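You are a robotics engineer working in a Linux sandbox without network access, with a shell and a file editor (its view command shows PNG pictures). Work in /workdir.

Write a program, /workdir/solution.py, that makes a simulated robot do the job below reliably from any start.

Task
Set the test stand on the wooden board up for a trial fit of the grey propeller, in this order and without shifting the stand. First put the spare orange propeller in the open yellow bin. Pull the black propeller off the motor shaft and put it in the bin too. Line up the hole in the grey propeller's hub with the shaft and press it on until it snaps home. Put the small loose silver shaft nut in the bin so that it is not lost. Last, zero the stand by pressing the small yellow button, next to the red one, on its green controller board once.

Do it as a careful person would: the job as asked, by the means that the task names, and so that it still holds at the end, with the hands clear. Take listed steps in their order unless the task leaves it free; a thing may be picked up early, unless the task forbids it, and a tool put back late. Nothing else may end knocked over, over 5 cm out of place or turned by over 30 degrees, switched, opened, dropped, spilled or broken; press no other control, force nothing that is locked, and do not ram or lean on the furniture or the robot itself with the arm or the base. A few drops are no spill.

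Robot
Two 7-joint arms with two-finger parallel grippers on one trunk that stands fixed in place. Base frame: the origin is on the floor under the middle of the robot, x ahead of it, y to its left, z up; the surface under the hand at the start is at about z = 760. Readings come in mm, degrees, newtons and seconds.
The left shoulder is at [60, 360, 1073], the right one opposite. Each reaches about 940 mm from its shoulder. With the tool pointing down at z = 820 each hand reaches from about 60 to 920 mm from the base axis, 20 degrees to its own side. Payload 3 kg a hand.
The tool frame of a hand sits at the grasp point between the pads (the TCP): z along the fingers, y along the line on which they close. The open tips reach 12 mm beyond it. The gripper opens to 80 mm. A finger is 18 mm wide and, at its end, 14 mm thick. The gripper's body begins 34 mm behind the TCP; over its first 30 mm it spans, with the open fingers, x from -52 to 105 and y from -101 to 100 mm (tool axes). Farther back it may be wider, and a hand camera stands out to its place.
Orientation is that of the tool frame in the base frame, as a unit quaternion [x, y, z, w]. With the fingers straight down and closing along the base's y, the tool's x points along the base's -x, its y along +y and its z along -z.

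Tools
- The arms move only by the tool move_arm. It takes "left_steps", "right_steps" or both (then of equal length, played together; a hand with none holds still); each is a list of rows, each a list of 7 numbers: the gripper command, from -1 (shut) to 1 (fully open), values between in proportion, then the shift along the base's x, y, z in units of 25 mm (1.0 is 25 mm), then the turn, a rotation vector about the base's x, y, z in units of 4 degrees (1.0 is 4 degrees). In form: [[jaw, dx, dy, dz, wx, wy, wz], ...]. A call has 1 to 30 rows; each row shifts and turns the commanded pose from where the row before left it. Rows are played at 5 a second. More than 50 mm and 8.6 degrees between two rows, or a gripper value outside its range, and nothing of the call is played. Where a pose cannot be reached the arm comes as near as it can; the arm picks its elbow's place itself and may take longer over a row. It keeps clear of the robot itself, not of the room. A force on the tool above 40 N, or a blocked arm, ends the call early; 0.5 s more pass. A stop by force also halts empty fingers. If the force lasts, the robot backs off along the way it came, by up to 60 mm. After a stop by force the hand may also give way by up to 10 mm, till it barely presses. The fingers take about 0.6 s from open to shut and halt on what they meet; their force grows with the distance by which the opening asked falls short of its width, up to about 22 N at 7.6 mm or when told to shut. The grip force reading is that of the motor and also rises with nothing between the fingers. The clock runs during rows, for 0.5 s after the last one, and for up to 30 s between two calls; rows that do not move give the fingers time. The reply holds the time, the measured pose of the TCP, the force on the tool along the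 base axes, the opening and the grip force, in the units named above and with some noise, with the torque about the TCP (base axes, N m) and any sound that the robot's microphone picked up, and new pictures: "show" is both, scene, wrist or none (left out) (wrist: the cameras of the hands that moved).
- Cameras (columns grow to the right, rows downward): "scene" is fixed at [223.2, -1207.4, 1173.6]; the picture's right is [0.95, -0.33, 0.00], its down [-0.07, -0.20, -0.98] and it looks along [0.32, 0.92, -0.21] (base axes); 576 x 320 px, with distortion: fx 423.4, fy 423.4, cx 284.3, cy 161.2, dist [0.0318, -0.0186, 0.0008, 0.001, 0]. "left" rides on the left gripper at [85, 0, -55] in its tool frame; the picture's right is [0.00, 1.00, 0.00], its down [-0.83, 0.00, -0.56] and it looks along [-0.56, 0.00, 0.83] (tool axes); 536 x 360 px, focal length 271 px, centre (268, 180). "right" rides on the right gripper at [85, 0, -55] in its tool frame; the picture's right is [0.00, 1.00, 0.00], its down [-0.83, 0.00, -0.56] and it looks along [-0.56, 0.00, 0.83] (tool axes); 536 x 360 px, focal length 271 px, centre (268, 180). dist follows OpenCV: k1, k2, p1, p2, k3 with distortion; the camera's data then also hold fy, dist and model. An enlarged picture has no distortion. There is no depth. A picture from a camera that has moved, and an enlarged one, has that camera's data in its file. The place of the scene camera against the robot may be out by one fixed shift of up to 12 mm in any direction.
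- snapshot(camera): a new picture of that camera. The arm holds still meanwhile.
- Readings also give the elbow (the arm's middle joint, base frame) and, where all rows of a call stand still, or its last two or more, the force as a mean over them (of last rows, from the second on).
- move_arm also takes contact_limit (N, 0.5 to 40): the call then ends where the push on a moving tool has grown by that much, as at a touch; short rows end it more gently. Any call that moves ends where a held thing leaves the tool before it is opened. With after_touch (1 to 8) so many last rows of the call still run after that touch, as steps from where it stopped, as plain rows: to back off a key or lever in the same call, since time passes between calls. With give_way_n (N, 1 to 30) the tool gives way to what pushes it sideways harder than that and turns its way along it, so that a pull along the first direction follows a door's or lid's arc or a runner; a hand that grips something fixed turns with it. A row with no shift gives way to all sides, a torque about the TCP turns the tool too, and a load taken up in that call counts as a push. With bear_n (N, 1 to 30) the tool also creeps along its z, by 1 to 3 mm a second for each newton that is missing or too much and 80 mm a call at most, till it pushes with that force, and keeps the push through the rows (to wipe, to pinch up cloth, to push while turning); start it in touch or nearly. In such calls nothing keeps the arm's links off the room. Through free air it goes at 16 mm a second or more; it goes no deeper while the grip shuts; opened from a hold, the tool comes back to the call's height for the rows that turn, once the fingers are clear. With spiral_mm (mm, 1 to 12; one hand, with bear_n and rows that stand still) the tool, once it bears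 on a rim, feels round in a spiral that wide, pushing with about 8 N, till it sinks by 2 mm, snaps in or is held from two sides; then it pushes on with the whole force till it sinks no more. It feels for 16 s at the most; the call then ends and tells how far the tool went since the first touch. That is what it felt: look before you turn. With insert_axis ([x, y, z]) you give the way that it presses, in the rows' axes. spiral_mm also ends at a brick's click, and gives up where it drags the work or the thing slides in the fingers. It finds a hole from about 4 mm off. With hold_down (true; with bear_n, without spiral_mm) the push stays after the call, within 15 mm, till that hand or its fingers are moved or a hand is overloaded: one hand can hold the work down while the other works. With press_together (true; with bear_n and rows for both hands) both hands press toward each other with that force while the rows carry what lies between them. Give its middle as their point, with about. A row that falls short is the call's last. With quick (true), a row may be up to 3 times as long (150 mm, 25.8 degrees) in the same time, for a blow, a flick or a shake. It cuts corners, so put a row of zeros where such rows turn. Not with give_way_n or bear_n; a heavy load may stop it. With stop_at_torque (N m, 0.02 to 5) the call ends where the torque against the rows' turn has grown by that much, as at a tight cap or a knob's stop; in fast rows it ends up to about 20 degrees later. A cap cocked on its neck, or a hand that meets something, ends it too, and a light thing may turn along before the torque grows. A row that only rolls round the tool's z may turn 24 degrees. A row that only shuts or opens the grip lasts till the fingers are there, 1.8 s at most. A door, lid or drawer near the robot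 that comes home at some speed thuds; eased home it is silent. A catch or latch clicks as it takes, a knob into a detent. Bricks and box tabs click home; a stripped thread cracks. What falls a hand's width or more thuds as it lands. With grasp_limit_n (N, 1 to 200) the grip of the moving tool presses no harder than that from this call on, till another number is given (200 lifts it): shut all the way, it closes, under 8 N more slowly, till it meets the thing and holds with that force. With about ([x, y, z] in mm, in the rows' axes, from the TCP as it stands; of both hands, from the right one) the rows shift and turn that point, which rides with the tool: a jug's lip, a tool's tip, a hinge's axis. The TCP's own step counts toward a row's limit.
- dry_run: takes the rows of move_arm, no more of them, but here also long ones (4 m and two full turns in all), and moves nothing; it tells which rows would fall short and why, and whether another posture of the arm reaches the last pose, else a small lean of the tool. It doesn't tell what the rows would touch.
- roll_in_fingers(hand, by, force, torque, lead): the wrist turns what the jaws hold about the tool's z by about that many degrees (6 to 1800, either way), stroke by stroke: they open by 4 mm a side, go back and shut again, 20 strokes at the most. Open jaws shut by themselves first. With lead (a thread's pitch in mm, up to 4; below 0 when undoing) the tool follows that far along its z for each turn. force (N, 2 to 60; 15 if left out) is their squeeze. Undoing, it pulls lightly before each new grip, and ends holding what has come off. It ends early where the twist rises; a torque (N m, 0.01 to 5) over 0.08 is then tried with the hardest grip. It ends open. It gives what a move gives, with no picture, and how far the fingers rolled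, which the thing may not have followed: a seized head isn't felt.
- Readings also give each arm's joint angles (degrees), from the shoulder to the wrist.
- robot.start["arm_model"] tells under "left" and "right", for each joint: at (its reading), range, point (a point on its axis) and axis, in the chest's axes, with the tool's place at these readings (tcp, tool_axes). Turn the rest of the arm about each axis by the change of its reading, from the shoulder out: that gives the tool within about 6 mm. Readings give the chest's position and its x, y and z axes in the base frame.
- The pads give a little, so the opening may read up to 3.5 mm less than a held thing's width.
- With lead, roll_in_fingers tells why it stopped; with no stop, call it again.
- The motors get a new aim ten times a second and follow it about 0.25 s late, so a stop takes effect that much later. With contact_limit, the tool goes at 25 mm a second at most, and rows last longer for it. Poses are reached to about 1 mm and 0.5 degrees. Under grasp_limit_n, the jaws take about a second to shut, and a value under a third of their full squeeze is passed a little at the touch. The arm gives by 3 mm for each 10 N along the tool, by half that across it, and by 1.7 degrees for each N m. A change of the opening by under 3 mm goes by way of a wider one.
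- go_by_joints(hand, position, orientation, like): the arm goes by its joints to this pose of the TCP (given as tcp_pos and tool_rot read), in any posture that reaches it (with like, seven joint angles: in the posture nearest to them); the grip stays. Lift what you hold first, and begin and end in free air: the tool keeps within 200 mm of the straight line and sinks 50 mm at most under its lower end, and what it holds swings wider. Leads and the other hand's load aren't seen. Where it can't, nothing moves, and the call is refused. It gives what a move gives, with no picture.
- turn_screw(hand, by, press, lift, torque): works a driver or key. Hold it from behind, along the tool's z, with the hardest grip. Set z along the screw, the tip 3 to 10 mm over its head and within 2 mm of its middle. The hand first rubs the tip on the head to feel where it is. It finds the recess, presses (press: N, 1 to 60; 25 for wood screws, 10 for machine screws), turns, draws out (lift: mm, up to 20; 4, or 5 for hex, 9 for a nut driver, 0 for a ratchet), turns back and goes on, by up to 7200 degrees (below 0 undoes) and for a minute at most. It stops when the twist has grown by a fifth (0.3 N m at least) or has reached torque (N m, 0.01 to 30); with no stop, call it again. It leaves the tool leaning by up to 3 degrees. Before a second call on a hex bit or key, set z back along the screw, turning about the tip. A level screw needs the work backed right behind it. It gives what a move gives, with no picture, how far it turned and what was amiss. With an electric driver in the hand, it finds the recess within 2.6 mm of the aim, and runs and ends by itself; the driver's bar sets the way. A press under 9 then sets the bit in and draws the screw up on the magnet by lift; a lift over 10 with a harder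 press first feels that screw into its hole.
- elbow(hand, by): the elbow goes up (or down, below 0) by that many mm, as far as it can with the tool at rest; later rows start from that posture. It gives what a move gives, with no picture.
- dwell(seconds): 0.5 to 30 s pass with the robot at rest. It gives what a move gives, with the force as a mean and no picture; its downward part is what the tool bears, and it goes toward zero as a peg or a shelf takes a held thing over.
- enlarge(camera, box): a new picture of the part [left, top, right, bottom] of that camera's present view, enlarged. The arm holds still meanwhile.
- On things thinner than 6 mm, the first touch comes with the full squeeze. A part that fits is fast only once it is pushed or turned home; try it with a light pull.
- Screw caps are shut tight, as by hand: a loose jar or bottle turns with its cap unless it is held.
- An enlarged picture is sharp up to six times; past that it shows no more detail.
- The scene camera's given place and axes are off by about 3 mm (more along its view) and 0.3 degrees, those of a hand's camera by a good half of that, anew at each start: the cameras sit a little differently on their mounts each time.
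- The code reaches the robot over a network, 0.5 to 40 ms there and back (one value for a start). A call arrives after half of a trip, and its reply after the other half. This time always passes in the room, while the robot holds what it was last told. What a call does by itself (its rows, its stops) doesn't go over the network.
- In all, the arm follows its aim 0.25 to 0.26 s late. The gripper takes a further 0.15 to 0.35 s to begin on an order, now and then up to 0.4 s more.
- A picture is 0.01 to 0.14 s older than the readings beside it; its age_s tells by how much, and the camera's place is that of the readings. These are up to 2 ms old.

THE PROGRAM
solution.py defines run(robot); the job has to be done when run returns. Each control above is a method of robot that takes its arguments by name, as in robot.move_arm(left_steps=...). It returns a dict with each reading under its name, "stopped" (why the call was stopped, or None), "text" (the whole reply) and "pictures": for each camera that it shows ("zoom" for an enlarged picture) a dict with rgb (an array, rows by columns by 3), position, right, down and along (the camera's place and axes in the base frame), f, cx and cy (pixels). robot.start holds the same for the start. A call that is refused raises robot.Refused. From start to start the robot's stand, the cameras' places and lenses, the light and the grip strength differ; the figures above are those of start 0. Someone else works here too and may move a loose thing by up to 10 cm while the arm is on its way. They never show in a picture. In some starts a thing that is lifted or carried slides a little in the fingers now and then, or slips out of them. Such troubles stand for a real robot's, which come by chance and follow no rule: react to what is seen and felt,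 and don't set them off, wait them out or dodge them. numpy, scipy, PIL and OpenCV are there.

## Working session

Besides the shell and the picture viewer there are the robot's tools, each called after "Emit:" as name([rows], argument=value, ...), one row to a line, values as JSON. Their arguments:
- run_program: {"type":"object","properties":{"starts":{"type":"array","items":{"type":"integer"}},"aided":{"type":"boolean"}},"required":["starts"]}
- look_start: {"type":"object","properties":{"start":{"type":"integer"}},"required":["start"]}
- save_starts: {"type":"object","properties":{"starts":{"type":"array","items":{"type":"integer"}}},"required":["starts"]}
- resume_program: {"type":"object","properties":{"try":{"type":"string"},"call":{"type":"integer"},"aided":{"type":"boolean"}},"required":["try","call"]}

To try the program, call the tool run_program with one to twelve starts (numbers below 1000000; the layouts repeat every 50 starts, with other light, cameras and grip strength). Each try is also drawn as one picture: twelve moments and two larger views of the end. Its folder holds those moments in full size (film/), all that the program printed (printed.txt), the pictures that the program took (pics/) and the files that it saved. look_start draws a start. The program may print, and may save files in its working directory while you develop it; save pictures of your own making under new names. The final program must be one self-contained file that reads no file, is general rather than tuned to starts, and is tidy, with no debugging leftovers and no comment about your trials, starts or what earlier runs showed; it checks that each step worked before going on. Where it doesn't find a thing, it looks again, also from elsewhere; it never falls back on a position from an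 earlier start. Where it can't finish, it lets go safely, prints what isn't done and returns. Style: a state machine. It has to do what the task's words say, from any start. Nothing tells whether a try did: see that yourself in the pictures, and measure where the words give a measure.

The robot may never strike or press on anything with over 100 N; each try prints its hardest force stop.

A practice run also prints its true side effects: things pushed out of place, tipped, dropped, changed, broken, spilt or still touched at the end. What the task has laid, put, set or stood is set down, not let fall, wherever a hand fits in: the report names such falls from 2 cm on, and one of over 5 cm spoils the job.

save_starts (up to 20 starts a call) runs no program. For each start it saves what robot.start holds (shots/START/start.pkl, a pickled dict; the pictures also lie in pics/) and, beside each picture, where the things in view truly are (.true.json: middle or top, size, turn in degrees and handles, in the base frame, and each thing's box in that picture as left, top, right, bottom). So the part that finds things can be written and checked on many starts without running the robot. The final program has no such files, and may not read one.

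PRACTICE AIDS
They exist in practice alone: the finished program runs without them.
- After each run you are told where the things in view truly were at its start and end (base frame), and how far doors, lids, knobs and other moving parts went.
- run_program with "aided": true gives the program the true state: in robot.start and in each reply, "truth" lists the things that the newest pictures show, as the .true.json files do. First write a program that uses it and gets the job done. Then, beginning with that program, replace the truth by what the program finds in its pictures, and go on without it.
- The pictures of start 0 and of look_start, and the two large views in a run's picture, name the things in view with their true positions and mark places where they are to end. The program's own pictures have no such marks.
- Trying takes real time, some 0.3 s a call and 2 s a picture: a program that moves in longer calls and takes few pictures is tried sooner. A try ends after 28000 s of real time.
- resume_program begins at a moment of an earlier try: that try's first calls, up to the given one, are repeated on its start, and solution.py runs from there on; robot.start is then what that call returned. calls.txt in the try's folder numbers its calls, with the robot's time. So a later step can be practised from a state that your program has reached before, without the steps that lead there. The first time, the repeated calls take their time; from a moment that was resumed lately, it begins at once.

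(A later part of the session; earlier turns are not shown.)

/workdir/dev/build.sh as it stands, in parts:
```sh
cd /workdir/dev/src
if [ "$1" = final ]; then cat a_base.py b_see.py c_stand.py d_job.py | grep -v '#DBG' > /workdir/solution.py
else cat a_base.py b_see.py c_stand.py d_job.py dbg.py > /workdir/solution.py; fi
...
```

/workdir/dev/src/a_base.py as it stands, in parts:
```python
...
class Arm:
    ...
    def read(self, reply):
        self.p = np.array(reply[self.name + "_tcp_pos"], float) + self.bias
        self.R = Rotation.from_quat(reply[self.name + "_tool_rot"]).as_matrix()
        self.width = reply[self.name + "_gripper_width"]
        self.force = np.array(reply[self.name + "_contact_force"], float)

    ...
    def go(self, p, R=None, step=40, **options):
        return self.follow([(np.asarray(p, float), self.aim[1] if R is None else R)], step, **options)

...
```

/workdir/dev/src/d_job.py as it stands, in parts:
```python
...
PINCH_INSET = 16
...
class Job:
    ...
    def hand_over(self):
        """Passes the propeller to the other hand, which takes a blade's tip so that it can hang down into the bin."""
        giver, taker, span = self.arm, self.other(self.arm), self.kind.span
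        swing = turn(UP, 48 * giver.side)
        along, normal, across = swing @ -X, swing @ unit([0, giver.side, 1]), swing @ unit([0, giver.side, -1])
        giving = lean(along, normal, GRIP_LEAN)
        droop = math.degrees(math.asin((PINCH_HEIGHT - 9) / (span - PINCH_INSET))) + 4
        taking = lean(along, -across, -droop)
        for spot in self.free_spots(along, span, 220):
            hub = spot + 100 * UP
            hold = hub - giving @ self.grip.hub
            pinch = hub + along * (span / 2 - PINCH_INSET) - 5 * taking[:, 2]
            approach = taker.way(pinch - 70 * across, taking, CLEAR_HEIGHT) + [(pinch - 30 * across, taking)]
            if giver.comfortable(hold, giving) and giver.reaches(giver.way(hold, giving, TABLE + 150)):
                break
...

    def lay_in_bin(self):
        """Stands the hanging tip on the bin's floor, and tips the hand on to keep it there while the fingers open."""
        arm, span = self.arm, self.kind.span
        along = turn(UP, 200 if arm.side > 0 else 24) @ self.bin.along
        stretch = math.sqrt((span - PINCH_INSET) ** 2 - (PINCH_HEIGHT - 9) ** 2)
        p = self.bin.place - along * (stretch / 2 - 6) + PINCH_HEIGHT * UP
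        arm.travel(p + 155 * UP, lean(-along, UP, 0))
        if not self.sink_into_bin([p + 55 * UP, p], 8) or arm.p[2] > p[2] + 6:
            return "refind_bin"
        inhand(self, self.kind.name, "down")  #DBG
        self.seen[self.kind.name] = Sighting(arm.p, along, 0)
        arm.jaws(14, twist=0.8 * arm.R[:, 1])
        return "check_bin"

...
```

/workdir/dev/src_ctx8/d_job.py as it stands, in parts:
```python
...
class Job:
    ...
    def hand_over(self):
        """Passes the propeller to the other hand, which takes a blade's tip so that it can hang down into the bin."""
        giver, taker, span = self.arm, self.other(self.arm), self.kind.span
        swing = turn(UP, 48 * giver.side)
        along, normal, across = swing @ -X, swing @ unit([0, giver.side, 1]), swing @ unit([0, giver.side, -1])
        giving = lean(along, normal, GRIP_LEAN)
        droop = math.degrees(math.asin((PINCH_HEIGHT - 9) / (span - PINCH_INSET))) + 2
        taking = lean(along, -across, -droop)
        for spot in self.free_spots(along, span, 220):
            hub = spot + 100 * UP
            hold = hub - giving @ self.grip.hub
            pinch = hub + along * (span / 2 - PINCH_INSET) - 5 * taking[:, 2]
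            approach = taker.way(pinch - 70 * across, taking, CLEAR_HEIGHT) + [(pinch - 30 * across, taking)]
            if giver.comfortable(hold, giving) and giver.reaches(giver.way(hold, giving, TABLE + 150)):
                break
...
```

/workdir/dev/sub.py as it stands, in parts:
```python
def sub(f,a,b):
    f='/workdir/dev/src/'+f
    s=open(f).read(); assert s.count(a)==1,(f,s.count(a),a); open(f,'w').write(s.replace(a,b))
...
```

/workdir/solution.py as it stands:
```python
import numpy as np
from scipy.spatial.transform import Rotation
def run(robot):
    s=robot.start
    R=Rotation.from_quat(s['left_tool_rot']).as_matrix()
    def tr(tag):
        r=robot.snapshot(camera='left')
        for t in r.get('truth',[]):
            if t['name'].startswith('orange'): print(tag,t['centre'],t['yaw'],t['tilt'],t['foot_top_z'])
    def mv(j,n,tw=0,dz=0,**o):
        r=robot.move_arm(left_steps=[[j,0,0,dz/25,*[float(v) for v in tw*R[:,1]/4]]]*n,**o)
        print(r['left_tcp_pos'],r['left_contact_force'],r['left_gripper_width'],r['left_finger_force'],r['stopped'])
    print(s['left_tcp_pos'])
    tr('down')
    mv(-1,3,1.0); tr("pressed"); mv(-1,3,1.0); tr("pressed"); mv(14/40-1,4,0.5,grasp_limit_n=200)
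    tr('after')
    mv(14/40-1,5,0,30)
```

```bash
cd /workdir; cp dev/src_ctx8/a_base.py dev/src_ctx8/d_job.py dev/src/; python3 - <<'E'
exec(open('/workdir/dev/sub.py').read())
sub('d_job.py',"(span - PINCH_INSET))) + 2","(span - PINCH_INSET))) + 4")
sub('d_job.py',"""    def lay_in_bin(self):
""","""    def lay_in_bin(self):
        \"\"\"Lowers the hand to the rim, so that the propeller's far tip stands on the bin's floor before it is let go.\"\"\"
""")
E
cat dev/src/c_stand.py; bash dev/build.sh final; awk 'length>120' solution.py; grep -n "note(\|inhand(\|DBG\|truth\|open(" solution.py; python3 -m pyflakes solution.py 2>&1 | head
```

```text
# ---------------------------------------------------------------- the test stand

AXIS_HEIGHT = 114.0
SHAFT_TIP, FLANGE = 12.0, -3.2  # along the shaft, from the hub's place
STAND_BOXES = [((-75, -22, -120), (15, 22, 20)), ((-230, -150, -120), (-8, 125, -75))]  # the motor's post, the board
BUTTON_SPACING = 13.0
WHITE, SILVER, COPPER, DARK = (1.87, 0.04, 0.06), (1.81, 0.05, 0.07), (1.68, 0.42, 0.5), (1.42, 0.05, 0.03)
# From the rear: start and end along the axis (0 is the hub's middle), radius at both, shade.
MOTOR = [(-42, -38.5, 12, 12, (1.7, 0.08, 0.1)), (-38.5, -33.5, 10, 13, COPPER), (-33.5, -21, 14, 14, SILVER),
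         (-21, -19.5, 14, 14, COPPER), (-19.5, -15, 14, 6, COPPER), (-15, -11.3, 3.5, 3.5, COPPER),
         (-11.3, -5, 5.8, 5.8, SILVER), (-5, -3.2, 6.7, 6.7, SILVER), (-3.2, 5.8, 6.7, 6.7, DARK),
         (5.8, SHAFT_TIP, 2.4, 2.4, SILVER)]
# Blocks behind the motor: start and end along the axis, half width, shade, lower edge.
MOUNT = [(-67, -42, 17.7, (1.75, 0.06, 0.08), -15), (-67, -42, 17.7, WHITE, 15.5),
         (-61.5, -48.5, 6.5, (1.7, 0.04, 0.06), 15.5)]


def draw_motor(plan, view, hub, axis, reach):
    """The motor and its mount as they would show on a plan that is centred on hub, and where they are."""
    size = int(reach / plan.step)
    image, mask = np.zeros((2 * size + 1, 2 * size + 1, 3), np.float32), np.zeros((2 * size + 1,) * 2, np.uint8)
    left = np.cross(UP, axis)
    ring = np.array([left * cos(angle) + UP * sin(angle) for angle in range(0, 360, 15)])
    parts = [(np.vstack([start * axis + near * ring, end * axis + far * ring]), shade)
             for start, end, near, far, shade in MOTOR]
    block = [(np.array([*itertools.product((start, end), (-half, half), (low, 15.5))]) @ [axis, left, UP], shade)
             for start, end, half, shade, low in MOUNT]
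    from_front = (view.origin - hub) @ axis > -30
    for points, shade in block + parts if from_front else parts[::-1] + block:
        rays = hub + points - view.origin
        flat = view.origin + rays * ((hub - view.origin)[2] / rays[:, 2:]) - plan.middle
        cells = flat @ np.array([plan.ex, plan.ey]).T / plan.step + size
        corners = cv2.convexHull(np.round(cells * 16).astype(np.int32))
        cv2.fillConvexPoly(image, corners, shade, cv2.LINE_8, 4)
        cv2.fillConvexPoly(mask, corners, 1, cv2.LINE_8, 4)
    return image, mask


def correlate(image, template, mask):
    """Normalised correlation of a masked template; flat regions score low."""
    weight = (mask / mask.sum()).astype(np.float32)
    centred = (template - (template * weight[..., None]).sum(axis=(0, 1))) * mask[..., None]
    product = cv2.matchTemplate(image, centred * weight[..., None], cv2.TM_CCORR)
    spread = cv2.matchTemplate(magnitude(image) ** 2, weight, cv2.TM_CCORR)
    for channel in cv2.split(image):
        spread -= cv2.matchTemplate(channel, weight, cv2.TM_CCORR) ** 2
    own = (magnitude(centred) ** 2 * weight).sum()
    return 2 * product / (np.maximum(spread, 0) + own)


def slopes(image, blur):
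    """How strongly an image changes along its columns and along its rows, from 0 to 1."""
    smooth = cv2.GaussianBlur(image, (0, 0), blur)
    return np.dstack([np.tanh(magnitude(cv2.Sobel(smooth, -1, *way)) * blur * 2.5) for way in ((1, 0), (0, 1))])


def fit_motor(view, middle, reach, angles, step):
    """The best match of the motor model near middle; gives the hub's place and the shaft's direction."""
    middle = at_height(middle, TABLE + AXIS_HEIGHT)
    mean = float(np.mean(angles))
    plan = Plan(view, middle, reach + 70, step, heading(mean), heading(mean + 90))
    image = shades(plan.rgb) * plan.seen[..., None] + np.float32(SILVER) * ~plan.seen[..., None]
    fits = []
    for angle in angles:
        axis = heading(angle)
        model, mask = draw_motor(plan, view, middle + 27 * axis, axis, 70)
        scores = correlate(image, model, mask)
        if step < 0.5:
            edges = slopes(model, 1) ** 2
            scores = (scores + cv2.matchTemplate(slopes(image, 1.5), edges / edges.sum(), cv2.TM_CCORR)) / 2
        score, column, row = summit(scores)
        bell = plan.point(plan.half + column - scores.shape[1] // 2, plan.half + row - scores.shape[0] // 2)
        fits.append(Sighting(bell + 27 * axis, axis, score))
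    return max(fits, key=lambda fit: fit.score)


def light_green(shade):
    return (shade[..., 0] > 1.62) & (shade[..., 1] < -0.04) & (shade[..., 2] > 0.1) & (shade[..., 2] < 0.55)


def spot_boards(view):
    """Middles of light green circuit boards."""
    plan = Plan(view, view.onto(view.centre, UP * (TABLE + 20)), 420, 2)
    green = cv2.GaussianBlur((light_green(shades(plan.rgb)) & plan.seen).astype(np.float32), (0, 0), 10)
    return [Sighting(plan.point(column, row), X, score) for score, column, row in peaks(green, 0.08, 41)[:3]]


def spot_motor(view, board):
    """Tries the motor model on the copper-coloured patches round a circuit board."""
    plan = Plan(view, at_height(board, TABLE + AXIS_HEIGHT), 200, 2)
    shade = shades(plan.rgb)
    copper = np.exp(-(magnitude(shade - np.float32(COPPER)) / 0.22) ** 2) * plan.seen
    light = np.exp(-(magnitude(shade - np.float32(WHITE)) / 0.2) ** 2) * plan.seen
    patches = cv2.GaussianBlur(copper, (0, 0), 3) - cv2.GaussianBlur(copper, (0, 0), 12)
    patches *= cv2.GaussianBlur(light, (0, 0), 12) * (np.hypot(plan.x, plan.y) < 170)
    fits = [fit_motor(view, plan.point(column, row), 20, range(0, 360, 10), 2)
            for _, column, row in peaks(patches, 0.003, 15)[:5]]
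    return max((fit for fit in fits if fit.score > 0.55), key=lambda fit: fit.score, default=None)


def facing(view, middle, axis, reach, step):
    """The plan of a plane across the shaft."""
    return Plan(view, middle, reach, step, np.cross(UP, axis), UP)


def find_disc(plan, image, radius, surround):
    """A round patch that is higher in image than the ring about it; gives the difference and its middle."""
    size = int(surround / plan.step)
    apart = np.hypot(*np.mgrid[-size:size + 1, -size:size + 1]) * plan.step
    disc, ring = apart < radius, (apart > radius) & (apart < surround)
    contrast, place = match(plan, image, disc / disc.sum() - ring / ring.sum())
    return 2 * contrast, place


def find_shaft_tip(view, hub, axis):
    """The hub's middle, from the bright end of the shaft in the black hub."""
    plan = facing(view, hub + SHAFT_TIP * axis, axis, 13, 0.15)
    contrast, tip = find_disc(plan, np.log(plan.rgb.mean(axis=2) + 8), 2.4, 4.5)
    return tip - SHAFT_TIP * axis if contrast > 0.3 else None


def tint(plan):
    return np.clip(shades(plan.rgb)[..., 1:].sum(axis=2), 0.2, 0.8)


def find_flange(view, hub, axis):
    """The hub's middle, from the colourless flange in front of the copper bell."""
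    plan = facing(view, hub + FLANGE * axis, axis, 16, 0.15)
    contrast, flange = find_disc(plan, -tint(plan), HUB_RADIUS, 9)
    return flange - FLANGE * axis if contrast > 0.25 else None


def along_blades(plan, image, angle, near, far):
    """The mean of image on a line through the plan's middle."""
    ahead, aside = plan.x * cos(angle) + plan.y * sin(angle), plan.y * cos(angle) - plan.x * sin(angle)
    return image[(np.abs(aside) < 2) & (np.abs(ahead) > near) & (np.abs(ahead) < far) & plan.seen].mean()


def find_blades(view, hub, axis):
    """The direction of the black propeller's upper blade: the middle of the darkest line through the hub."""
    plan = facing(view, hub + 2 * axis, axis, 90, 0.7)
    light = np.log(plan.rgb.mean(axis=2) + 8)
    angles = np.arange(0, 180, 2)
    levels = np.array([along_blades(plan, light, angle, 9, 90) for angle in angles])
    depth = np.median(levels) - levels.min()
    if depth < 0.35:
        return None
    weights = np.maximum(levels.min() + depth / 2 - levels, 0)
    angle = np.degrees(np.angle(weights @ np.exp(2j * np.radians(angles)))) / 2 % 180
    return plan.ex * cos(angle) + plan.ey * sin(angle)


def blades_on_shaft(view, hub, axis, blade):
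    """Whether colourless blade roots cover the copper bell on both sides of the hub."""
    plan = facing(view, hub, axis, 14, 0.3)
    angle = math.degrees(math.atan2(blade @ plan.ey, blade @ plan.ex))
    levels = [along_blades(plan, tint(plan), angle + change, 8, 10.5) for change in range(-45, 135, 15)]
    return min(levels[:7]) < 0.33 and max(levels) > 0.55


def find_buttons(view, middle, reach):
    """The yellow and the red cap, a button's spacing apart on green, on the level of middle."""
    plan = Plan(view, middle, reach, 0.25)
    shade = shades(plan.rgb)
    green = cv2.blur(((shade[..., 1] < -0.02) & (shade[..., 2] > 0.05)).astype(np.float32), (81, 81))

    def caps(colour):
        spots = cv2.GaussianBlur(colour, (0, 0), 4) - cv2.GaussianBlur(colour, (0, 0), 12)
        spots *= plan.seen & (green > 0.25)
        return [(score, plan.point(column, row)) for score, column, row in peaks(spots, 0.06, 17)[:12]]

    yellows = caps(np.clip(shade[..., 2] - 1.5 * np.maximum(shade[..., 1] - 0.15, 0), 0.2, 0.9))
    reds = caps(np.clip(shade[..., 1] - np.maximum(shade[..., 2] - 0.1, 0), 0.1, 0.7))
    pairs = [(first * second, yellow, red) for first, yellow in yellows for second, red in reds
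             if abs(length(yellow - red) - BUTTON_SPACING) < 2]
    return max(pairs, key=lambda pair: pair[0])[1:] if pairs else None
1539 /workdir/solution.py
python3.13: No module named pyflakes
```

Emit:
run_program(starts=[119,120,121,122,123,124,125,126,127,128,129,130])

```text
start 119: the program ran to its end; ended at 328 s after 193 calls; force stops 0; side effects: orange propeller was let fall 4 cm into its place; picture: runs/055_start119/film.png
truly, at the start (base frame, mm): orange propeller middle [550.0, -220.0, 765.0], turned -90.0 degrees; parts bin middle [550.0, 230.0, 822.0], turned -90.0 degrees; motor bell middle [827.0, -63.0, 874.0], turned to 0.0 degrees (shut 0.0, open 360.0); black propeller middle [811.0, -47.0, 874.0], turned -134.0 degrees; spinner nut middle [643.0, -120.0, 765.0], turned -90.0 degrees; marker pen middle [460.0, -400.0, 769.0], turned -90.0 degrees; grey propeller middle [580.0, 0.0, 765.0], turned 0.0 degrees; big battery middle [830.0, -180.0, 781.0], turned 148.0 degrees; 4 mm hex key middle [730.0, -415.0, 762.0], turned -70.0 degrees; pliers middle [785.0, 267.0, 768.0], turned -8.0 degrees
truly, at the end (base frame, mm): orange propeller middle [578.0, 220.0, 769.0], turned 39.0 degrees; parts bin middle [550.0, 230.0, 822.0], turned -90.0 degrees; motor bell middle [827.0, -63.0, 874.0], turned to -0.3 degrees (shut 0.0, open 360.0); black propeller middle [547.0, 235.0, 769.0], turned 151.0 degrees; spinner nut middle [549.0, 292.0, 769.0], turned 180.0 degrees; zero button middle [910.0, -183.0, 785.0], slid to -0.0 (shut 0.0, open 1.0); marker pen middle [460.0, -400.0, 769.0], turned -90.0 degrees; 4 mm hex key middle [730.0, -415.0, 762.0], turned -70.0 degrees; small battery middle [785.0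, -530.0, 778.0], turned 178.0 degrees; solder reel middle [755.0, 685.0, 779.0], turned -90.0 degrees; cell key middle [769.0, -662.0, 783.0], slid to -0.0 (shut 0.0, open 2.0)
truly, parts that move: motor bell turns from 0 (shut) to 360 (open) degrees: 0 at the start, -0.4 to 0 on the way, -0.3 at the end; cell key slides from 0 (shut) to 2 (open) mm: -0 at the start, -0 to -0 on the way, -0 at the end; zero button slides from 0 (shut) to 1 (open) mm: -0 at the start, -0 to -0 on the way, -0 at the end; record button slides from 0 (shut) to 1 (open) mm: -0 at the start, -0 to -0 on the way, -0 at the end
All steps are done.

start 120: the program ran to its end; ended at 353 s after 211 calls; force stops 0; side effects: none; picture: runs/055_start120/film.png
truly, at the start (base frame, mm): orange propeller middle [550.0, -270.0, 765.0], turned -90.0 degrees; parts bin middle [550.0, 180.0, 822.0], turned -90.0 degrees; motor bell middle [827.0, -113.0, 874.0], turned to 0.0 degrees (shut 0.0, open 360.0); black propeller middle [811.0, -97.0, 874.0], turned -134.0 degrees; spinner nut middle [643.0, -170.0, 765.0], turned -90.0 degrees; marker pen middle [460.0, -450.0, 769.0], turned -90.0 degrees; grey propeller middle [580.0, -50.0, 765.0], turned 0.0 degrees; pliers middle [785.0, 217.0, 768.0], turned -8.0 degrees
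truly, at the end (base frame, mm): orange propeller middle [565.0, 174.0, 769.0], turned 29.0 degrees; parts bin middle [548.0, 179.0, 822.0], turned -90.0 degrees; motor bell middle [827.0, -113.0, 874.0], turned to -1.1 degrees (shut 0.0, open 360.0); black propeller middle [536.0, 188.0, 769.0], turned 163.0 degrees; spinner nut middle [548.0, 241.0, 769.0], turned 179.0 degrees; zero button middle [910.0, -233.0, 785.0], slid to -0.0 (shut 0.0, open 1.0); marker pen middle [460.0, -450.0, 769.0], turned -90.0 degrees; 4 mm hex key middle [730.0, -465.0, 762.0], turned -70.0 degrees; solder reel middle [755.0, 635.0, 779.0], turned -90.0 degrees; small battery middle [785.0, -580.0, 778.0], turned 178.0 degrees
truly, parts that move: motor bell turns from 0 (shut) to 360 (open) degrees: 0 at the start, -1.1 to 0 on the way, -1.1 at the end; zero button slides from 0 (shut) to 1 (open) mm: -0 at the start, -0 to -0 on the way, -0 at the end; record button slides from 0 (shut) to 1 (open) mm: -0 at the start, -0 to -0 on the way, -0 at the end
fit_propeller: the grey propeller has slid too far in the fingers
All steps are done.

start 121: the program ran to its end; ended at 295 s after 173 calls; force stops 0; side effects: orange propeller was let fall 4 cm into its place; picture: runs/055_start121/film.png
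truly, at the start (base frame, mm): orange propeller middle [450.0, -220.0, 765.0], turned -90.0 degrees; parts bin middle [450.0, 230.0, 822.0], turned -90.0 degrees; motor bell middle [727.0, -63.0, 874.0], turned to 0.0 degrees (shut 0.0, open 360.0); black propeller middle [711.0, -47.0, 874.0], turned -134.0 degrees; spinner nut middle [543.0, -120.0, 765.0], turned -90.0 degrees; pliers middle [685.0, 267.0, 768.0], turned -8.0 degrees
truly, at the end (base frame, mm): orange propeller middle [460.0, 237.0, 772.0], turned 25.0 degrees; parts bin middle [450.0, 230.0, 822.0], turned -90.0 degrees; motor bell middle [727.0, -63.0, 874.0], turned to -2.1 degrees (shut 0.0, open 360.0); black propeller middle [433.0, 242.0, 771.0], turned 166.0 degrees; spinner nut middle [453.0, 292.0, 769.0], turned 174.0 degrees; zero button middle [810.0, -183.0, 785.0], slid to -0.0 (shut 0.0, open 1.0); marker pen middle [360.0, -400.0, 769.0], turned -90.0 degrees; 4 mm hex key middle [630.0, -415.0, 762.0], turned -70.0 degrees; small battery middle [685.0, -530.0, 778.0], turned 178.0 degrees; cell key middle [669.0, -662.0, 783.0], slid to -0.0 (shut 0.0, open 2.0); solder reel middle [655.0, 685.0, 779.0], turned -90.0 degrees; cell checker middle [682.0, -660.0, 773.0], turned -82.0 degrees; small screw middle [683.0, -441.0, 762.0], turned -70.0 degrees; small screw middle [708.0, -463.0, 762.0], turned 40.0 degrees; plug adapter middle [681.0, 397.0, 764.0], turned -75.0 degrees; battery lead middle [778.0, -556.0, 774.0]
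truly, parts that move: motor bell turns from 0 (shut) to 360 (open) degrees: 0 at the start, -2.1 to 0 on the way, -2.1 at the end; cell key slides from 0 (shut) to 2 (open) mm: -0 at the start, -0 to -0 on the way, -0 at the end; zero button slides from 0 (shut) to 1 (open) mm: -0 at the start, -0 to -0 on the way, -0 at the end; record button slides from 0 (shut) to 1 (open) mm: -0 at the start, -0 to -0 on the way, -0 at the end
All steps are done.

start 122: the program ran to its end; ended at 309 s after 178 calls; force stops 0; side effects: none; picture: runs/055_start122/film.png
truly, at the start (base frame, mm): orange propeller middle [500.0, -270.0, 765.0], turned -90.0 degrees; parts bin middle [500.0, 180.0, 822.0], turned -90.0 degrees; motor bell middle [777.0, -113.0, 874.0], turned to 0.0 degrees (shut 0.0, open 360.0); black propeller middle [761.0, -97.0, 874.0], turned -134.0 degrees; spinner nut middle [593.0, -170.0, 765.0], turned -90.0 degrees; pliers middle [735.0, 217.0, 768.0], turned -8.0 degrees; grey propeller middle [530.0, -50.0, 765.0], turned 0.0 degrees; marker pen middle [410.0, -450.0, 769.0], turned -90.0 degrees; plug adapter middle [731.0, 346.0, 764.0], turned -75.0 degrees
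truly, at the end (base frame, mm): orange propeller middle [527.0, 174.0, 769.0], turned 35.0 degrees; parts bin middle [500.0, 180.0, 822.0], turned -90.0 degrees; motor bell middle [777.0, -113.0, 874.0], turned to 9.5 degrees (shut 0.0, open 360.0); black propeller middle [489.0, 186.0, 769.0], turned 160.0 degrees; spinner nut middle [500.0, 239.0, 769.0], turned -179.0 degrees; zero button middle [860.0, -233.0, 785.0], slid to -0.0 (shut 0.0, open 1.0); marker pen middle [410.0, -450.0, 769.0], turned -90.0 degrees; 4 mm hex key middle [680.0, -465.0, 762.0], turned -70.0 degrees; small battery middle [735.0, -580.0, 778.0], turned 178.0 degrees; cell key middle [719.0, -712.0, 783.0], slid to -0.0 (shut 0.0, open 2.0); cell checker middle [732.0, -711.0, 773.0], turned -82.0 degrees
truly, parts that move: motor bell turns from 0 (shut) to 360 (open) degrees: 0 at the start, 0 to 9.5 on the way, 9.5 at the end; cell key slides from 0 (shut) to 2 (open) mm: -0 at the start, -0 to -0 on the way, -0 at the end; zero button slides from 0 (shut) to 1 (open) mm: -0 at the start, -0 to -0 on the way, -0 at the end; record button slides from 0 (shut) to 1 (open) mm: -0 at the start, -0 to -0 on the way, -0 at the end
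All steps are done.

start 123: the program ran to its end; ended at 304 s after 173 calls; force stops 0; side effects: none; picture: runs/055_start123/film.png
truly, at the start (base frame, mm): orange propeller middle [500.0, -220.0, 765.0], turned -90.0 degrees; parts bin middle [500.0, 230.0, 822.0], turned -90.0 degrees; motor bell middle [777.0, -63.0, 874.0], turned to 0.0 degrees (shut 0.0, open 360.0); black propeller middle [761.0, -47.0, 874.0], turned -134.0 degrees; spinner nut middle [593.0, -120.0, 765.0], turned -90.0 degrees; grey propeller middle [530.0, 0.0, 765.0], turned 0.0 degrees; marker pen middle [410.0, -400.0, 769.0], turned -90.0 degrees; pliers middle [735.0, 267.0, 768.0], turned -8.0 degrees; 4 mm hex key middle [680.0, -415.0, 762.0], turned -70.0 degrees
truly, at the end (base frame, mm): orange propeller middle [523.0, 231.0, 772.0], turned 24.0 degrees; parts bin middle [500.0, 230.0, 822.0], turned -90.0 degrees; motor bell middle [777.0, -63.0, 874.0], turned to 0.0 degrees (shut 0.0, open 360.0); black propeller middle [488.0, 246.0, 769.0], turned 161.0 degrees; spinner nut middle [498.0, 292.0, 769.0], turned 177.0 degrees; zero button middle [860.0, -183.0, 785.0], slid to -0.0 (shut 0.0, open 1.0); marker pen middle [410.0, -400.0, 769.0], turned -90.0 degrees; 4 mm hex key middle [680.0, -415.0, 762.0], turned -70.0 degrees; small battery middle [735.0, -530.0, 778.0], turned 178.0 degrees; cell key middle [719.0, -662.0, 783.0], slid to -0.0 (shut 0.0, open 2.0); solder reel middle [705.0, 685.0, 779.0], turned -90.0 degrees; cell checker middle [732.0, -661.0, 773.0], turned -82.0 degrees; plug adapter middle [731.0, 396.0, 764.0], turned -75.0 degrees
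truly, parts that move: motor bell turns from 0 (shut) to 360 (open) degrees: 0 at the start, 0 to 0.1 on the way, 0 at the end; cell key slides from 0 (shut) to 2 (open) mm: -0 at the start, -0 to -0 on the way, -0 at the end; zero button slides from 0 (shut) to 1 (open) mm: -0 at the start, -0 to -0 on the way, -0 at the end; record button slides from 0 (shut) to 1 (open) mm: -0 at the start, -0 to -0 on the way, -0 at the end
All steps are done.

start 124: the program ran to its end; ended at 324 s after 181 calls; force stops 0; side effects: none; picture: runs/055_start124/film.png
truly, at the start (base frame, mm): orange propeller middle [500.0, -270.0, 765.0], turned -90.0 degrees; parts bin middle [500.0, 180.0, 822.0], turned -90.0 degrees; motor bell middle [777.0, -113.0, 874.0], turned to 0.0 degrees (shut 0.0, open 360.0); black propeller middle [761.0, -97.0, 874.0], turned -134.0 degrees; spinner nut middle [593.0, -170.0, 765.0], turned -90.0 degrees; grey propeller middle [530.0, -50.0, 765.0], turned 0.0 degrees; pliers middle [735.0, 217.0, 768.0], turned -8.0 degrees; marker pen middle [410.0, -450.0, 769.0], turned -90.0 degrees
truly, at the end (base frame, mm): orange propeller middle [529.0, 173.0, 769.0], turned 30.0 degrees; parts bin middle [500.0, 179.0, 822.0], turned -90.0 degrees; motor bell middle [777.0, -113.0, 874.0], turned to 7.8 degrees (shut 0.0, open 360.0); black propeller middle [484.0, 192.0, 772.0], turned -136.0 degrees; spinner nut middle [499.0, 239.0, 769.0], turned 179.0 degrees; zero button middle [860.0, -233.0, 785.0], slid to -0.0 (shut 0.0, open 1.0); marker pen middle [410.0, -450.0, 769.0], turned -90.0 degrees; 4 mm hex key middle [680.0, -465.0, 762.0], turned -70.0 degrees; small battery middle [735.0, -580.0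, 778.0], turned 178.0 degrees; cell key middle [719.0, -712.0, 783.0], slid to -0.0 (shut 0.0, open 2.0); cell checker middle [732.0, -710.0, 773.0], turned -82.0 degrees
truly, parts that move: motor bell turns from 0 (shut) to 360 (open) degrees: 0 at the start, -0.2 to 7.8 on the way, 7.8 at the end; cell key slides from 0 (shut) to 2 (open) mm: -0 at the start, -0 to -0 on the way, -0 at the end; zero button slides from 0 (shut) to 1 (open) mm: -0 at the start, -0 to -0 on the way, -0 at the end; record button slides from 0 (shut) to 1 (open) mm: -0 at the start, -0 to -0 on the way, -0 at the end
All steps are done.

start 125: the program ran to its end; ended at 320 s after 187 calls; force stops 0; side effects: orange propeller was let fall 3 cm into its place; picture: runs/055_start125/film.png
truly, at the start (base frame, mm): orange propeller middle [500.0, -220.0, 765.0], turned -90.0 degrees; parts bin middle [500.0, 230.0, 822.0], turned -90.0 degrees; motor bell middle [777.0, -63.0, 874.0], turned to 0.0 degrees (shut 0.0, open 360.0); black propeller middle [761.0, -47.0, 874.0], turned -134.0 degrees; spinner nut middle [593.0, -120.0, 765.0], turned -90.0 degrees; pliers middle [735.0, 267.0, 768.0], turned -8.0 degrees; marker pen middle [410.0, -400.0, 769.0], turned -90.0 degrees
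truly, at the end (base frame, mm): orange propeller middle [521.0, 218.0, 769.0], turned 32.0 degrees; parts bin middle [500.0, 229.0, 822.0], turned -90.0 degrees; motor bell middle [777.0, -63.0, 874.0], turned to -0.7 degrees (shut 0.0, open 360.0); black propeller middle [489.0, 235.0, 769.0], turned 165.0 degrees; spinner nut middle [500.0, 288.0, 769.0], turned 179.0 degrees; zero button middle [861.0, -183.0, 785.0], slid to -0.0 (shut 0.0, open 1.0); marker pen middle [410.0, -400.0, 769.0], turned -90.0 degrees; 4 mm hex key middle [680.0, -415.0, 762.0], turned -70.0 degrees; small battery middle [735.0, -530.0, 778.0], turned 178.0 degrees; cell key middle [719.0, -662.0, 783.0], slid to -0.0 (shut 0.0, open 2.0); solder reel middle [705.0, 685.0, 779.0], turned -90.0 degrees; cell checker middle [732.0, -661.0, 773.0], turned -82.0 degrees; plug adapter middle [731.0, 396.0, 764.0], turned -75.0 degrees
truly, parts that move: motor bell turns from 0 (shut) to 360 (open) degrees: 0 at the start, -0.7 to 0 on the way, -0.7 at the end; cell key slides from 0 (shut) to 2 (open) mm: -0 at the start, -0 to -0 on the way, -0 at the end; zero button slides from 0 (shut) to 1 (open) mm: -0 at the start, -0 to -0 on the way, -0 at the end; record button slides from 0 (shut) to 1 (open) mm: -0 at the start, -0 to -0 on the way, -0 at the end
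All steps are done.

start 126: the program ran to its end; ended at 970 s after 421 calls; force stops 0; side effects: prop grey tipped; picture: runs/055_start126/film.png
truly, at the start (base frame, mm): orange propeller middle [500.0, -270.0, 765.0], turned -90.0 degrees; parts bin middle [500.0, 180.0, 822.0], turned -90.0 degrees; motor bell middle [777.0, -113.0, 874.0], turned to 0.0 degrees (shut 0.0, open 360.0); black propeller middle [761.0, -97.0, 874.0], turned -134.0 degrees; spinner nut middle [593.0, -170.0, 765.0], turned -90.0 degrees; pliers middle [735.0, 217.0, 768.0], turned -8.0 degrees; plug adapter middle [731.0, 346.0, 764.0], turned -75.0 degrees; grey propeller middle [530.0, -50.0, 765.0], turned 0.0 degrees; sleeved power module middle [874.0, -38.0, 773.0], turned 161.0 degrees; motor wire middle [880.0, -72.0, 796.0]; motor wire middle [880.0, -68.0, 792.0]; module plug middle [833.0, -81.0, 773.0], turned 106.0 degrees; motor wire middle [883.0, -76.0, 796.0]; module lead middle [857.0, -71.0, 774.0]; taped harness middle [881.0, -90.0, 794.0]; silicone soldering mat middle [944.0, 210.0, 761.0], turned -93.0 degrees
truly, at the end (base frame, mm): parts bin middle [496.0, 178.0, 822.0], turned -90.0 degrees; motor bell middle [779.0, -116.0, 874.0], turned to 208.7 degrees (shut 0.0, open 360.0); spinner nut middle [593.0, -170.0, 765.0], turned -90.0 degrees; marker pen middle [410.0, -450.0, 769.0], turned -90.0 degrees; 4 mm hex key middle [680.0, -465.0, 762.0], turned -70.0 degrees; solder reel middle [705.0, 635.0, 779.0], turned -90.0 degrees; small battery middle [735.0, -580.0, 778.0], turned 178.0 degrees; cell key middle [719.0, -712.0, 783.0], slid to -0.0 (shut 0.0, open 2.0); cell checker middle [732.0, -711.0, 773.0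], turned -82.0 degrees
truly, parts that move: motor bell turns from 0 (shut) to 360 (open) degrees: 0 at the start, -0.4 to 216 on the way, 208.7 at the end; cell key slides from 0 (shut) to 2 (open) mm: -0 at the start, -0 to -0 on the way, -0 at the end
fit_propeller: the grey propeller slipped out of the fingers
fit_propeller: the grey propeller did not snap home
fit_propeller: the grey propeller did not snap home
fit_propeller: the grey propeller did not snap home
fit_propeller: the grey propeller did not snap home
fit_propeller: the grey propeller did not snap home
fit_propeller: the grey propeller did not snap home
fit_propeller: the grey propeller did not snap home
Not done: the grey propeller is not on the shaft; the shaft nut is not in the bin; the stand is not zeroed

start 127: the program ran to its end; ended at 378 s after 229 calls; force stops 0; side effects: none; picture: runs/055_start127/film.png
truly, at the start (base frame, mm): orange propeller middle [550.0, -220.0, 765.0], turned -90.0 degrees; parts bin middle [550.0, 230.0, 822.0], turned -90.0 degrees; motor bell middle [827.0, -63.0, 874.0], turned to 0.0 degrees (shut 0.0, open 360.0); black propeller middle [811.0, -47.0, 874.0], turned -134.0 degrees; spinner nut middle [643.0, -120.0, 765.0], turned -90.0 degrees; marker pen middle [460.0, -400.0, 769.0], turned -90.0 degrees; grey propeller middle [580.0, 0.0, 765.0], turned 0.0 degrees
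truly, at the end (base frame, mm): orange propeller middle [540.0, 308.0, 769.0], turned 21.0 degrees; parts bin middle [568.0, 318.0, 822.0], turned -90.0 degrees; motor bell middle [828.0, -63.0, 874.0], turned to -0.4 degrees (shut 0.0, open 360.0); black propeller middle [558.0, 333.0, 772.0], turned -178.0 degrees; spinner nut middle [572.0, 380.0, 769.0], turned 163.0 degrees; zero button middle [910.0, -183.0, 785.0], slid to -0.0 (shut 0.0, open 1.0); marker pen middle [460.0, -400.0, 769.0], turned -90.0 degrees; 4 mm hex key middle [730.0, -415.0, 762.0], turned -70.0 degrees; small battery middle [785.0, -530.0, 778.0], turned 178.0 degrees; cell key middle [769.0, -662.0, 783.0], slid to -0.0 (shut 0.0, open 2.0); solder reel middle [755.0, 685.0, 779.0], turned -90.0 degrees
truly, parts that move: motor bell turns from 0 (shut) to 360 (open) degrees: 0 at the start, -0.9 to 0 on the way, -0.4 at the end; cell key slides from 0 (shut) to 2 (open) mm: -0 at the start, -0 to -0 on the way, -0 at the end; zero button slides from 0 (shut) to 1 (open) mm: -0 at the start, -0 to -0 on the way, -0 at the end; record button slides from 0 (shut) to 1 (open) mm: -0 at the start, -0 to -0 on the way, -0 at the end
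lay_in_bin: the orange propeller slipped out of the fingers
move_aside: no hand gets at the orange propeller
lay_in_bin: the orange propeller slipped out of the fingers
All steps are done.

start 128: the program ran to its end; ended at 307 s after 170 calls; force stops 0; side effects: none; picture: runs/055_start128/film.png
truly, at the start (base frame, mm): orange propeller middle [500.0, -220.0, 765.0], turned -90.0 degrees; parts bin middle [500.0, 230.0, 822.0], turned -90.0 degrees; motor bell middle [777.0, -63.0, 874.0], turned to 0.0 degrees (shut 0.0, open 360.0); black propeller middle [761.0, -47.0, 874.0], turned -134.0 degrees; spinner nut middle [593.0, -120.0, 765.0], turned -90.0 degrees; 4 mm hex key middle [680.0, -415.0, 762.0], turned -70.0 degrees; marker pen middle [410.0, -400.0, 769.0], turned -90.0 degrees; big battery middle [780.0, -180.0, 781.0], turned 148.0 degrees; pliers middle [735.0, 267.0, 768.0], turned -8.0 degrees; logger's USB plug middle [807.0, -399.0, 764.0], turned 96.0 degrees; grey propeller middle [530.0, 0.0, 765.0], turned 0.0 degrees; small battery middle [735.0, -530.0, 778.0], turned 178.0 degrees
truly, at the end (base frame, mm): orange propeller middle [526.0, 215.0, 769.0], turned 34.0 degrees; parts bin middle [499.0, 229.0, 822.0], turned -90.0 degrees; motor bell middle [777.0, -63.0, 874.0], turned to 10.3 degrees (shut 0.0, open 360.0); black propeller middle [490.0, 235.0, 769.0], turned 163.0 degrees; spinner nut middle [494.0, 289.0, 769.0], turned 178.0 degrees; zero button middle [860.0, -183.0, 785.0], slid to -0.0 (shut 0.0, open 1.0); marker pen middle [410.0, -400.0, 769.0], turned -90.0 degrees; 4 mm hex key middle [680.0, -415.0, 762.0], turned -70.0 degrees; small battery middle [735.0, -530.0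, 778.0], turned 178.0 degrees; cell key middle [719.0, -662.0, 783.0], slid to -0.0 (shut 0.0, open 2.0); solder reel middle [705.0, 685.0, 779.0], turned -90.0 degrees; cell checker middle [732.0, -661.0, 773.0], turned -82.0 degrees; plug adapter middle [731.0, 396.0, 764.0], turned -75.0 degrees
truly, parts that move: motor bell turns from 0 (shut) to 360 (open) degrees: 0 at the start, -0.6 to 10.3 on the way, 10.3 at the end; cell key slides from 0 (shut) to 2 (open) mm: -0 at the start, -0 to -0 on the way, -0 at the end; zero button slides from 0 (shut) to 1 (open) mm: -0 at the start, -0 to -0 on the way, -0 at the end; record button slides from 0 (shut) to 1 (open) mm: -0 at the start, -0 to -0 on the way, -0 at the end
All steps are done.

start 129: the program ran to its end; ended at 318 s after 184 calls; force stops 0; side effects: none; picture: runs/055_start129/film.png
truly, at the start (base frame, mm): orange propeller middle [500.0, -220.0, 765.0], turned -90.0 degrees; parts bin middle [500.0, 230.0, 822.0], turned -90.0 degrees; motor bell middle [777.0, -63.0, 874.0], turned to 0.0 degrees (shut 0.0, open 360.0); black propeller middle [761.0, -47.0, 874.0], turned -134.0 degrees; spinner nut middle [593.0, -120.0, 765.0], turned -90.0 degrees; pliers middle [735.0, 267.0, 768.0], turned -8.0 degrees; grey propeller middle [530.0, 0.0, 765.0], turned 0.0 degrees; marker pen middle [410.0, -400.0, 769.0], turned -90.0 degrees; motor wire middle [880.0, -22.0, 796.0]; motor wire middle [880.0, -18.0, 792.0]; module plug middle [833.0, -31.0, 773.0], turned 106.0 degrees; sleeved power module middle [874.0, 12.0, 773.0], turned 161.0 degrees; motor wire middle [883.0, -26.0, 796.0]; plug adapter middle [731.0, 396.0, 764.0], turned -75.0 degrees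; module lead middle [857.0, -21.0, 774.0]; taped harness middle [881.0, -40.0, 794.0]
truly, at the end (base frame, mm): orange propeller middle [530.0, 222.0, 769.0], turned 41.0 degrees; parts bin middle [497.0, 228.0, 822.0], turned -90.0 degrees; motor bell middle [777.0, -63.0, 874.0], turned to 12.7 degrees (shut 0.0, open 360.0); black propeller middle [491.0, 231.0, 769.0], turned 153.0 degrees; spinner nut middle [498.0, 290.0, 769.0], turned -179.0 degrees; zero button middle [860.0, -183.0, 785.0], slid to -0.0 (shut 0.0, open 1.0); marker pen middle [410.0, -400.0, 769.0], turned -90.0 degrees; 4 mm hex key middle [680.0, -415.0, 762.0], turned -70.0 degrees; small battery middle [735.0, -530.0, 778.0], turned 178.0 degrees; cell key middle [719.0, -662.0, 783.0], slid to -0.0 (shut 0.0, open 2.0); solder reel middle [705.0, 685.0, 779.0], turned -90.0 degrees; cell checker middle [732.0, -661.0, 773.0], turned -82.0 degrees
truly, parts that move: motor bell turns from 0 (shut) to 360 (open) degrees: 0 at the start, -0.1 to 12.7 on the way, 12.7 at the end; cell key slides from 0 (shut) to 2 (open) mm: -0 at the start, -0 to -0 on the way, -0 at the end; zero button slides from 0 (shut) to 1 (open) mm: -0 at the start, -0 to -0 on the way, -0 at the end; record button slides from 0 (shut) to 1 (open) mm: -0 at the start, -0 to -0 on the way, -0 at the end
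All steps are done.

start 130: the program ran to its end; ended at 340 s after 196 calls; force stops 0; side effects: none; picture: runs/055_start130/film.png
truly, at the start (base frame, mm): orange propeller middle [500.0, -220.0, 765.0], turned -90.0 degrees; parts bin middle [500.0, 230.0, 822.0], turned -90.0 degrees; motor bell middle [777.0, -63.0, 874.0], turned to 0.0 degrees (shut 0.0, open 360.0); black propeller middle [761.0, -47.0, 874.0], turned -134.0 degrees; spinner nut middle [593.0, -120.0, 765.0], turned -90.0 degrees; 4 mm hex key middle [680.0, -415.0, 762.0], turned -70.0 degrees; marker pen middle [410.0, -400.0, 769.0], turned -90.0 degrees; grey propeller middle [530.0, 0.0, 765.0], turned 0.0 degrees; big battery middle [780.0, -180.0, 781.0], turned 148.0 degrees; logger's USB plug middle [807.0, -399.0, 764.0], turned 96.0 degrees; small battery middle [735.0, -530.0, 778.0], turned 178.0 degrees; balance wire middle [869.0, -217.0, 780.0]; balance wire middle [868.0, -217.0, 778.0]; pliers middle [735.0, 267.0, 768.0], turned -8.0 degrees
truly, at the end (base frame, mm): orange propeller middle [526.0, 221.0, 769.0], turned 31.0 degrees; parts bin middle [509.0, 234.0, 822.0], turned -90.0 degrees; motor bell middle [777.0, -63.0, 874.0], turned to 3.7 degrees (shut 0.0, open 360.0); black propeller middle [495.0, 230.0, 769.0], turned 166.0 degrees; spinner nut middle [514.0, 292.0, 769.0], turned 180.0 degrees; zero button middle [860.0, -183.0, 785.0], slid to -0.0 (shut 0.0, open 1.0); marker pen middle [410.0, -400.0, 769.0], turned -90.0 degrees; 4 mm hex key middle [680.0, -415.0, 762.0], turned -70.0 degrees; small battery middle [735.0, -530.0, 778.0], turned 178.0 degrees; cell key middle [719.0, -662.0, 783.0], slid to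 -0.0 (shut 0.0, open 2.0); cell checker middle [732.0, -660.0, 773.0], turned -82.0 degrees; plug adapter middle [731.0, 397.0, 764.0], turned -75.0 degrees
truly, parts that move: motor bell turns from 0 (shut) to 360 (open) degrees: 0 at the start, -0.3 to 3.7 on the way, 3.7 at the end; cell key slides from 0 (shut) to 2 (open) mm: -0 at the start, -0 to -0 on the way, -0 at the end; zero button slides from 0 (shut) to 1 (open) mm: -0 at the start, -0 to -0 on the way, -0 at the end; record button slides from 0 (shut) to 1 (open) mm: -0 at the start, -0 to -0 on the way, -0 at the end
All steps are done.
```

View /workdir/runs/055_start126/film.png

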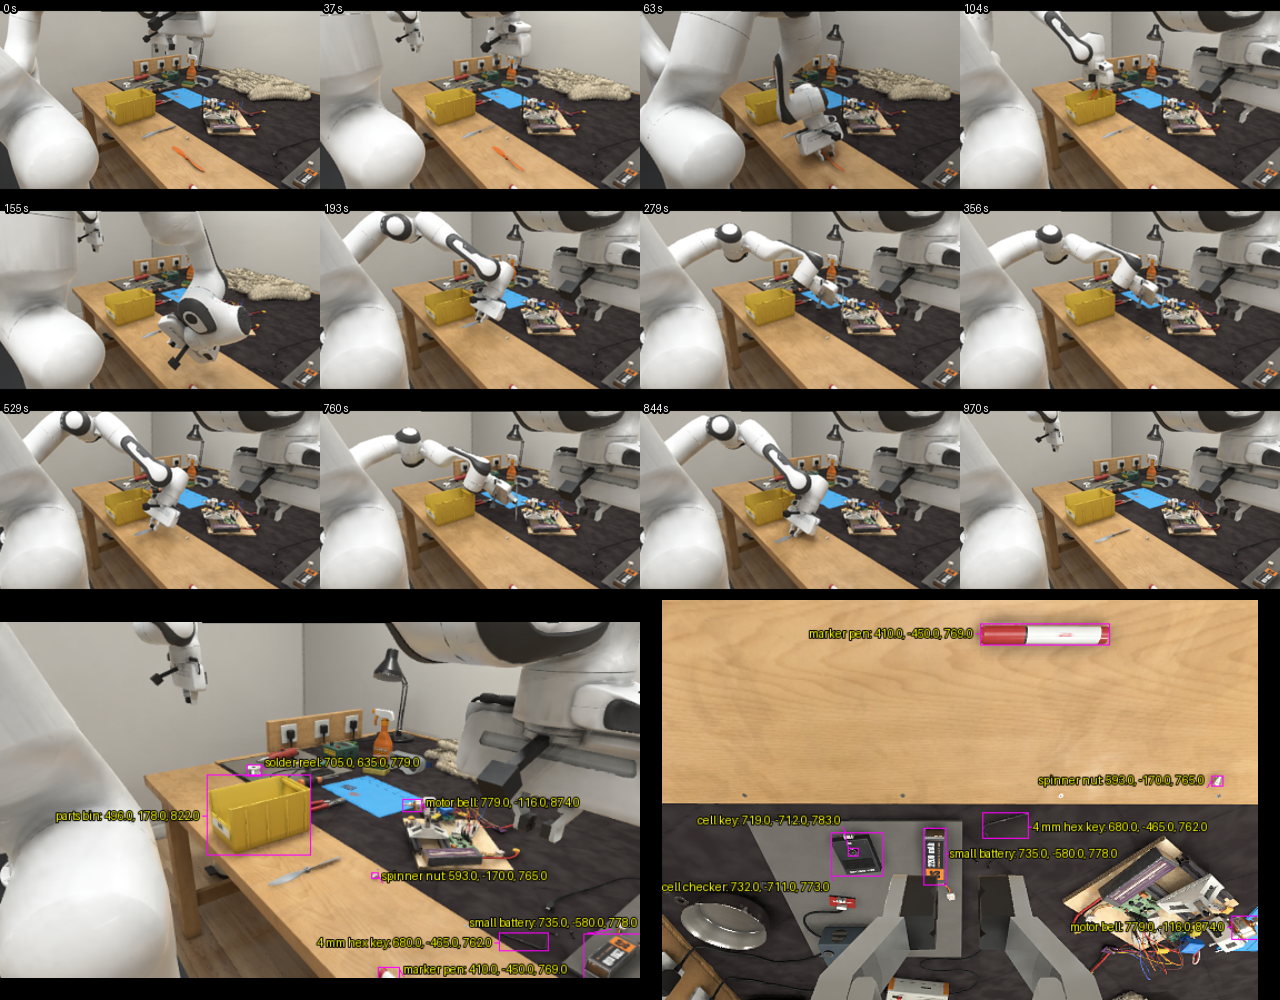

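```bash
cd /workdir; cp solution.py dev/final_055.py; ls runs/055_start126/pics | grep png | tr '\n' ' '; echo; awk '{printf "%s:%s:%s ", $1,$2,substr($4,1,4)}' runs/055_start126/calls.txt | cut -c1300-3300; cat dev/mont.py
```

```text
000_left.png 000_right.png 000_scene.png 008_right.png 009_zoom.png 016_left.png 020_left.png 025_right.png 029_zoom.png 030_zoom.png 035_right.png 039_right.png 066_left.png 069_left.png 076_left.png 078_zoom.png 079_left.png 082_zoom.png 109_right.png 112_right.png 120_left.png 123_left.png 127_left.png 145_left.png 148_left.png 160_zoom.png 162_zoom.png 168_zoom.png 176_zoom.png 181_zoom.png 195_left.png 198_left.png 208_zoom.png 210_zoom.png 219_zoom.png 223_zoom.png 230_zoom.png 246_left.png 249_left.png 257_zoom.png 259_zoom.png 263_zoom.png 268_zoom.png 273_zoom.png 287_left.png 290_left.png 298_zoom.png 300_zoom.png 306_zoom.png 311_zoom.png 318_zoom.png 334_left.png 337_left.png 344_zoom.png 346_zoom.png 354_zoom.png 358_zoom.png 364_zoom.png 377_left.png 380_left.png 387_zoom.png 390_zoom.png 395_zoom.png 404_zoom.png 409_zoom.png 423_left.png 426_left.png 435_zoom.png 437_zoom.png 443_zoom.png 452_zoom.png 457_zoom.png 
:move 99:179.2:snap 100:180.4:dry_ 101:182.3:move 102:182.3:snap 103:183.8:move 104:184.7:move 105:185.6:move 106:187.9:move 107:188.8:move 108:189.7:move 109:191.4:move 110:192.7:move 111:194.6:move 112:196.3:move 113:197.8:move 114:199.1:move 115:201.7:go_b 116:201.8:dry_ 117:206.6:move 118:206.6:snap 119:207.7:dry_ 120:209.8:move 121:209.8:snap 122:211.2:move 123:212.2:move 124:213.1:move 125:213.9:move 126:214.8:move 127:217.1:move 128:218.0:move 129:219.9:move 130:221.2:move 131:225.8:move 132:225.8:enla 133:227.9:move 134:227.9:enla 135:229.3:move 136:230.3:move 137:240.8:move 138:242.1:move 139:242.1:enla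 140:243.5:move 141:244.4:move 142:245.3:move 143:262.6:move 144:263.7:move 145:263.7:enla 146:265.2:move 147:279.1:move 148:280.4:move 149:280.4:enla 150:281.8:move 151:299.1:move 152:301.2:move 153:301.3:dry_ 154:306.0:move 155:312.5:move 156:314.7:move 157:316.2:move 158:317.7:move 159:317.7:dry_ 160:320.2:move 161:320.2:snap 162:321.2:dry_ 163:323.1:move 164:323.1:snap 165:324.5:move 166:325.4:move 167:326.3:move 168:328.6:move 169:329.6:move 170:331.4:move 171:332.8:move 172:337.3:move 173:337.3:enla 174:339.4:move 175:339.4:enla 176:340.8:move 177:341.7:move 178:342.6:move 179:343.5:move 180:344.4:move 181:356.1:move 182:357.4:move 183:357.4:enla 184:358.9:move 185:365.4:move 186:366.7:move 187:366.7:enla 188:368.1:move 189:369.0:move 190:369.9:move 191:387.4:move 192:388.5:move 193:388.5:enla 194:389.9:move 195:390.8:move 196:391.7:move 197:392.6:move 198:399.9:move 199:402.2:move 200:402.2:dry_ 201:406.9:move 202:413.5:move 203:415.7:move 204:417.4:move 205:419.1:move 206:419.1:dry_ 207:421.6:move 208:421.6:snap 209:422.7:dry_ 210:424.6:move 211:424.6:snap 212:426.1:move 213:428.6:move 214:429.5:move 215:431.2:move 216:432.5:move 217:437.0:move 218:437.0:enla 219:439.1:move 220:439.1:enla 221:440.5:move 222:457.6:move 223:459.1:move 224:459.1:enla 225:460.5:move 226:478.0:move 227:479.1:move 228:479.1:enla 229:480.5:move 230:501.0:move 231:502.5:move 2
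import sys
from PIL import Image, ImageDraw
def mont(files,cols=3,scale=1.0,out='/workdir/dev/m.png'):
    ims=[Image.open(f).convert('RGB') for f in files]
    ims=[m.resize((int(m.width*scale),int(m.height*scale)),Image.LANCZOS) for m in ims]
    w=max(m.width for m in ims); h=max(m.height for m in ims)
    W=Image.new('RGB',(w*min(cols,len(ims)),h*((len(ims)+cols-1)//cols)))
    d=ImageDraw.Draw(W)
    for i,m in enumerate(ims):
        W.paste(m,((i%cols)*w,(i//cols)*h)); d.text(((i%cols)*w+3,(i//cols)*h+3),files[i][-32:],fill=(0,255,0))
    W.save(out); print([m.size for m in ims][:3],W.size)
if __name__=='__main__':
    mont(sys.argv[3:],int(sys.argv[1]),float(sys.argv[2]))
```

```bash
cd /workdir/runs/055_start126/pics; python3 /workdir/dev/mont.py 3 0.8 120_left.png 145_left.png 148_left.png 160_zoom.png 162_zoom.png 168_zoom.png; cp /workdir/dev/m.png /workdir/dev/m1.png; cd ../../055_start124/pics; ls | grep png | tr '\n' ' '
```

```text
[(428, 288), (428, 288), (428, 288)] (1284, 576)
000_left.png 000_right.png 000_scene.png 008_right.png 009_zoom.png 016_left.png 020_left.png 025_right.png 029_zoom.png 030_zoom.png 035_right.png 039_right.png 069_left.png 071_left.png 079_left.png 081_zoom.png 082_left.png 085_zoom.png 108_right.png 111_right.png 119_left.png 122_left.png 125_left.png 136_zoom.png 138_zoom.png 144_zoom.png 154_zoom.png 159_right.png 160_zoom.png 166_zoom.png 181_left.png 189_left.png 190_zoom.png 194_zoom.png 196_zoom.png 198_zoom.png 
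```

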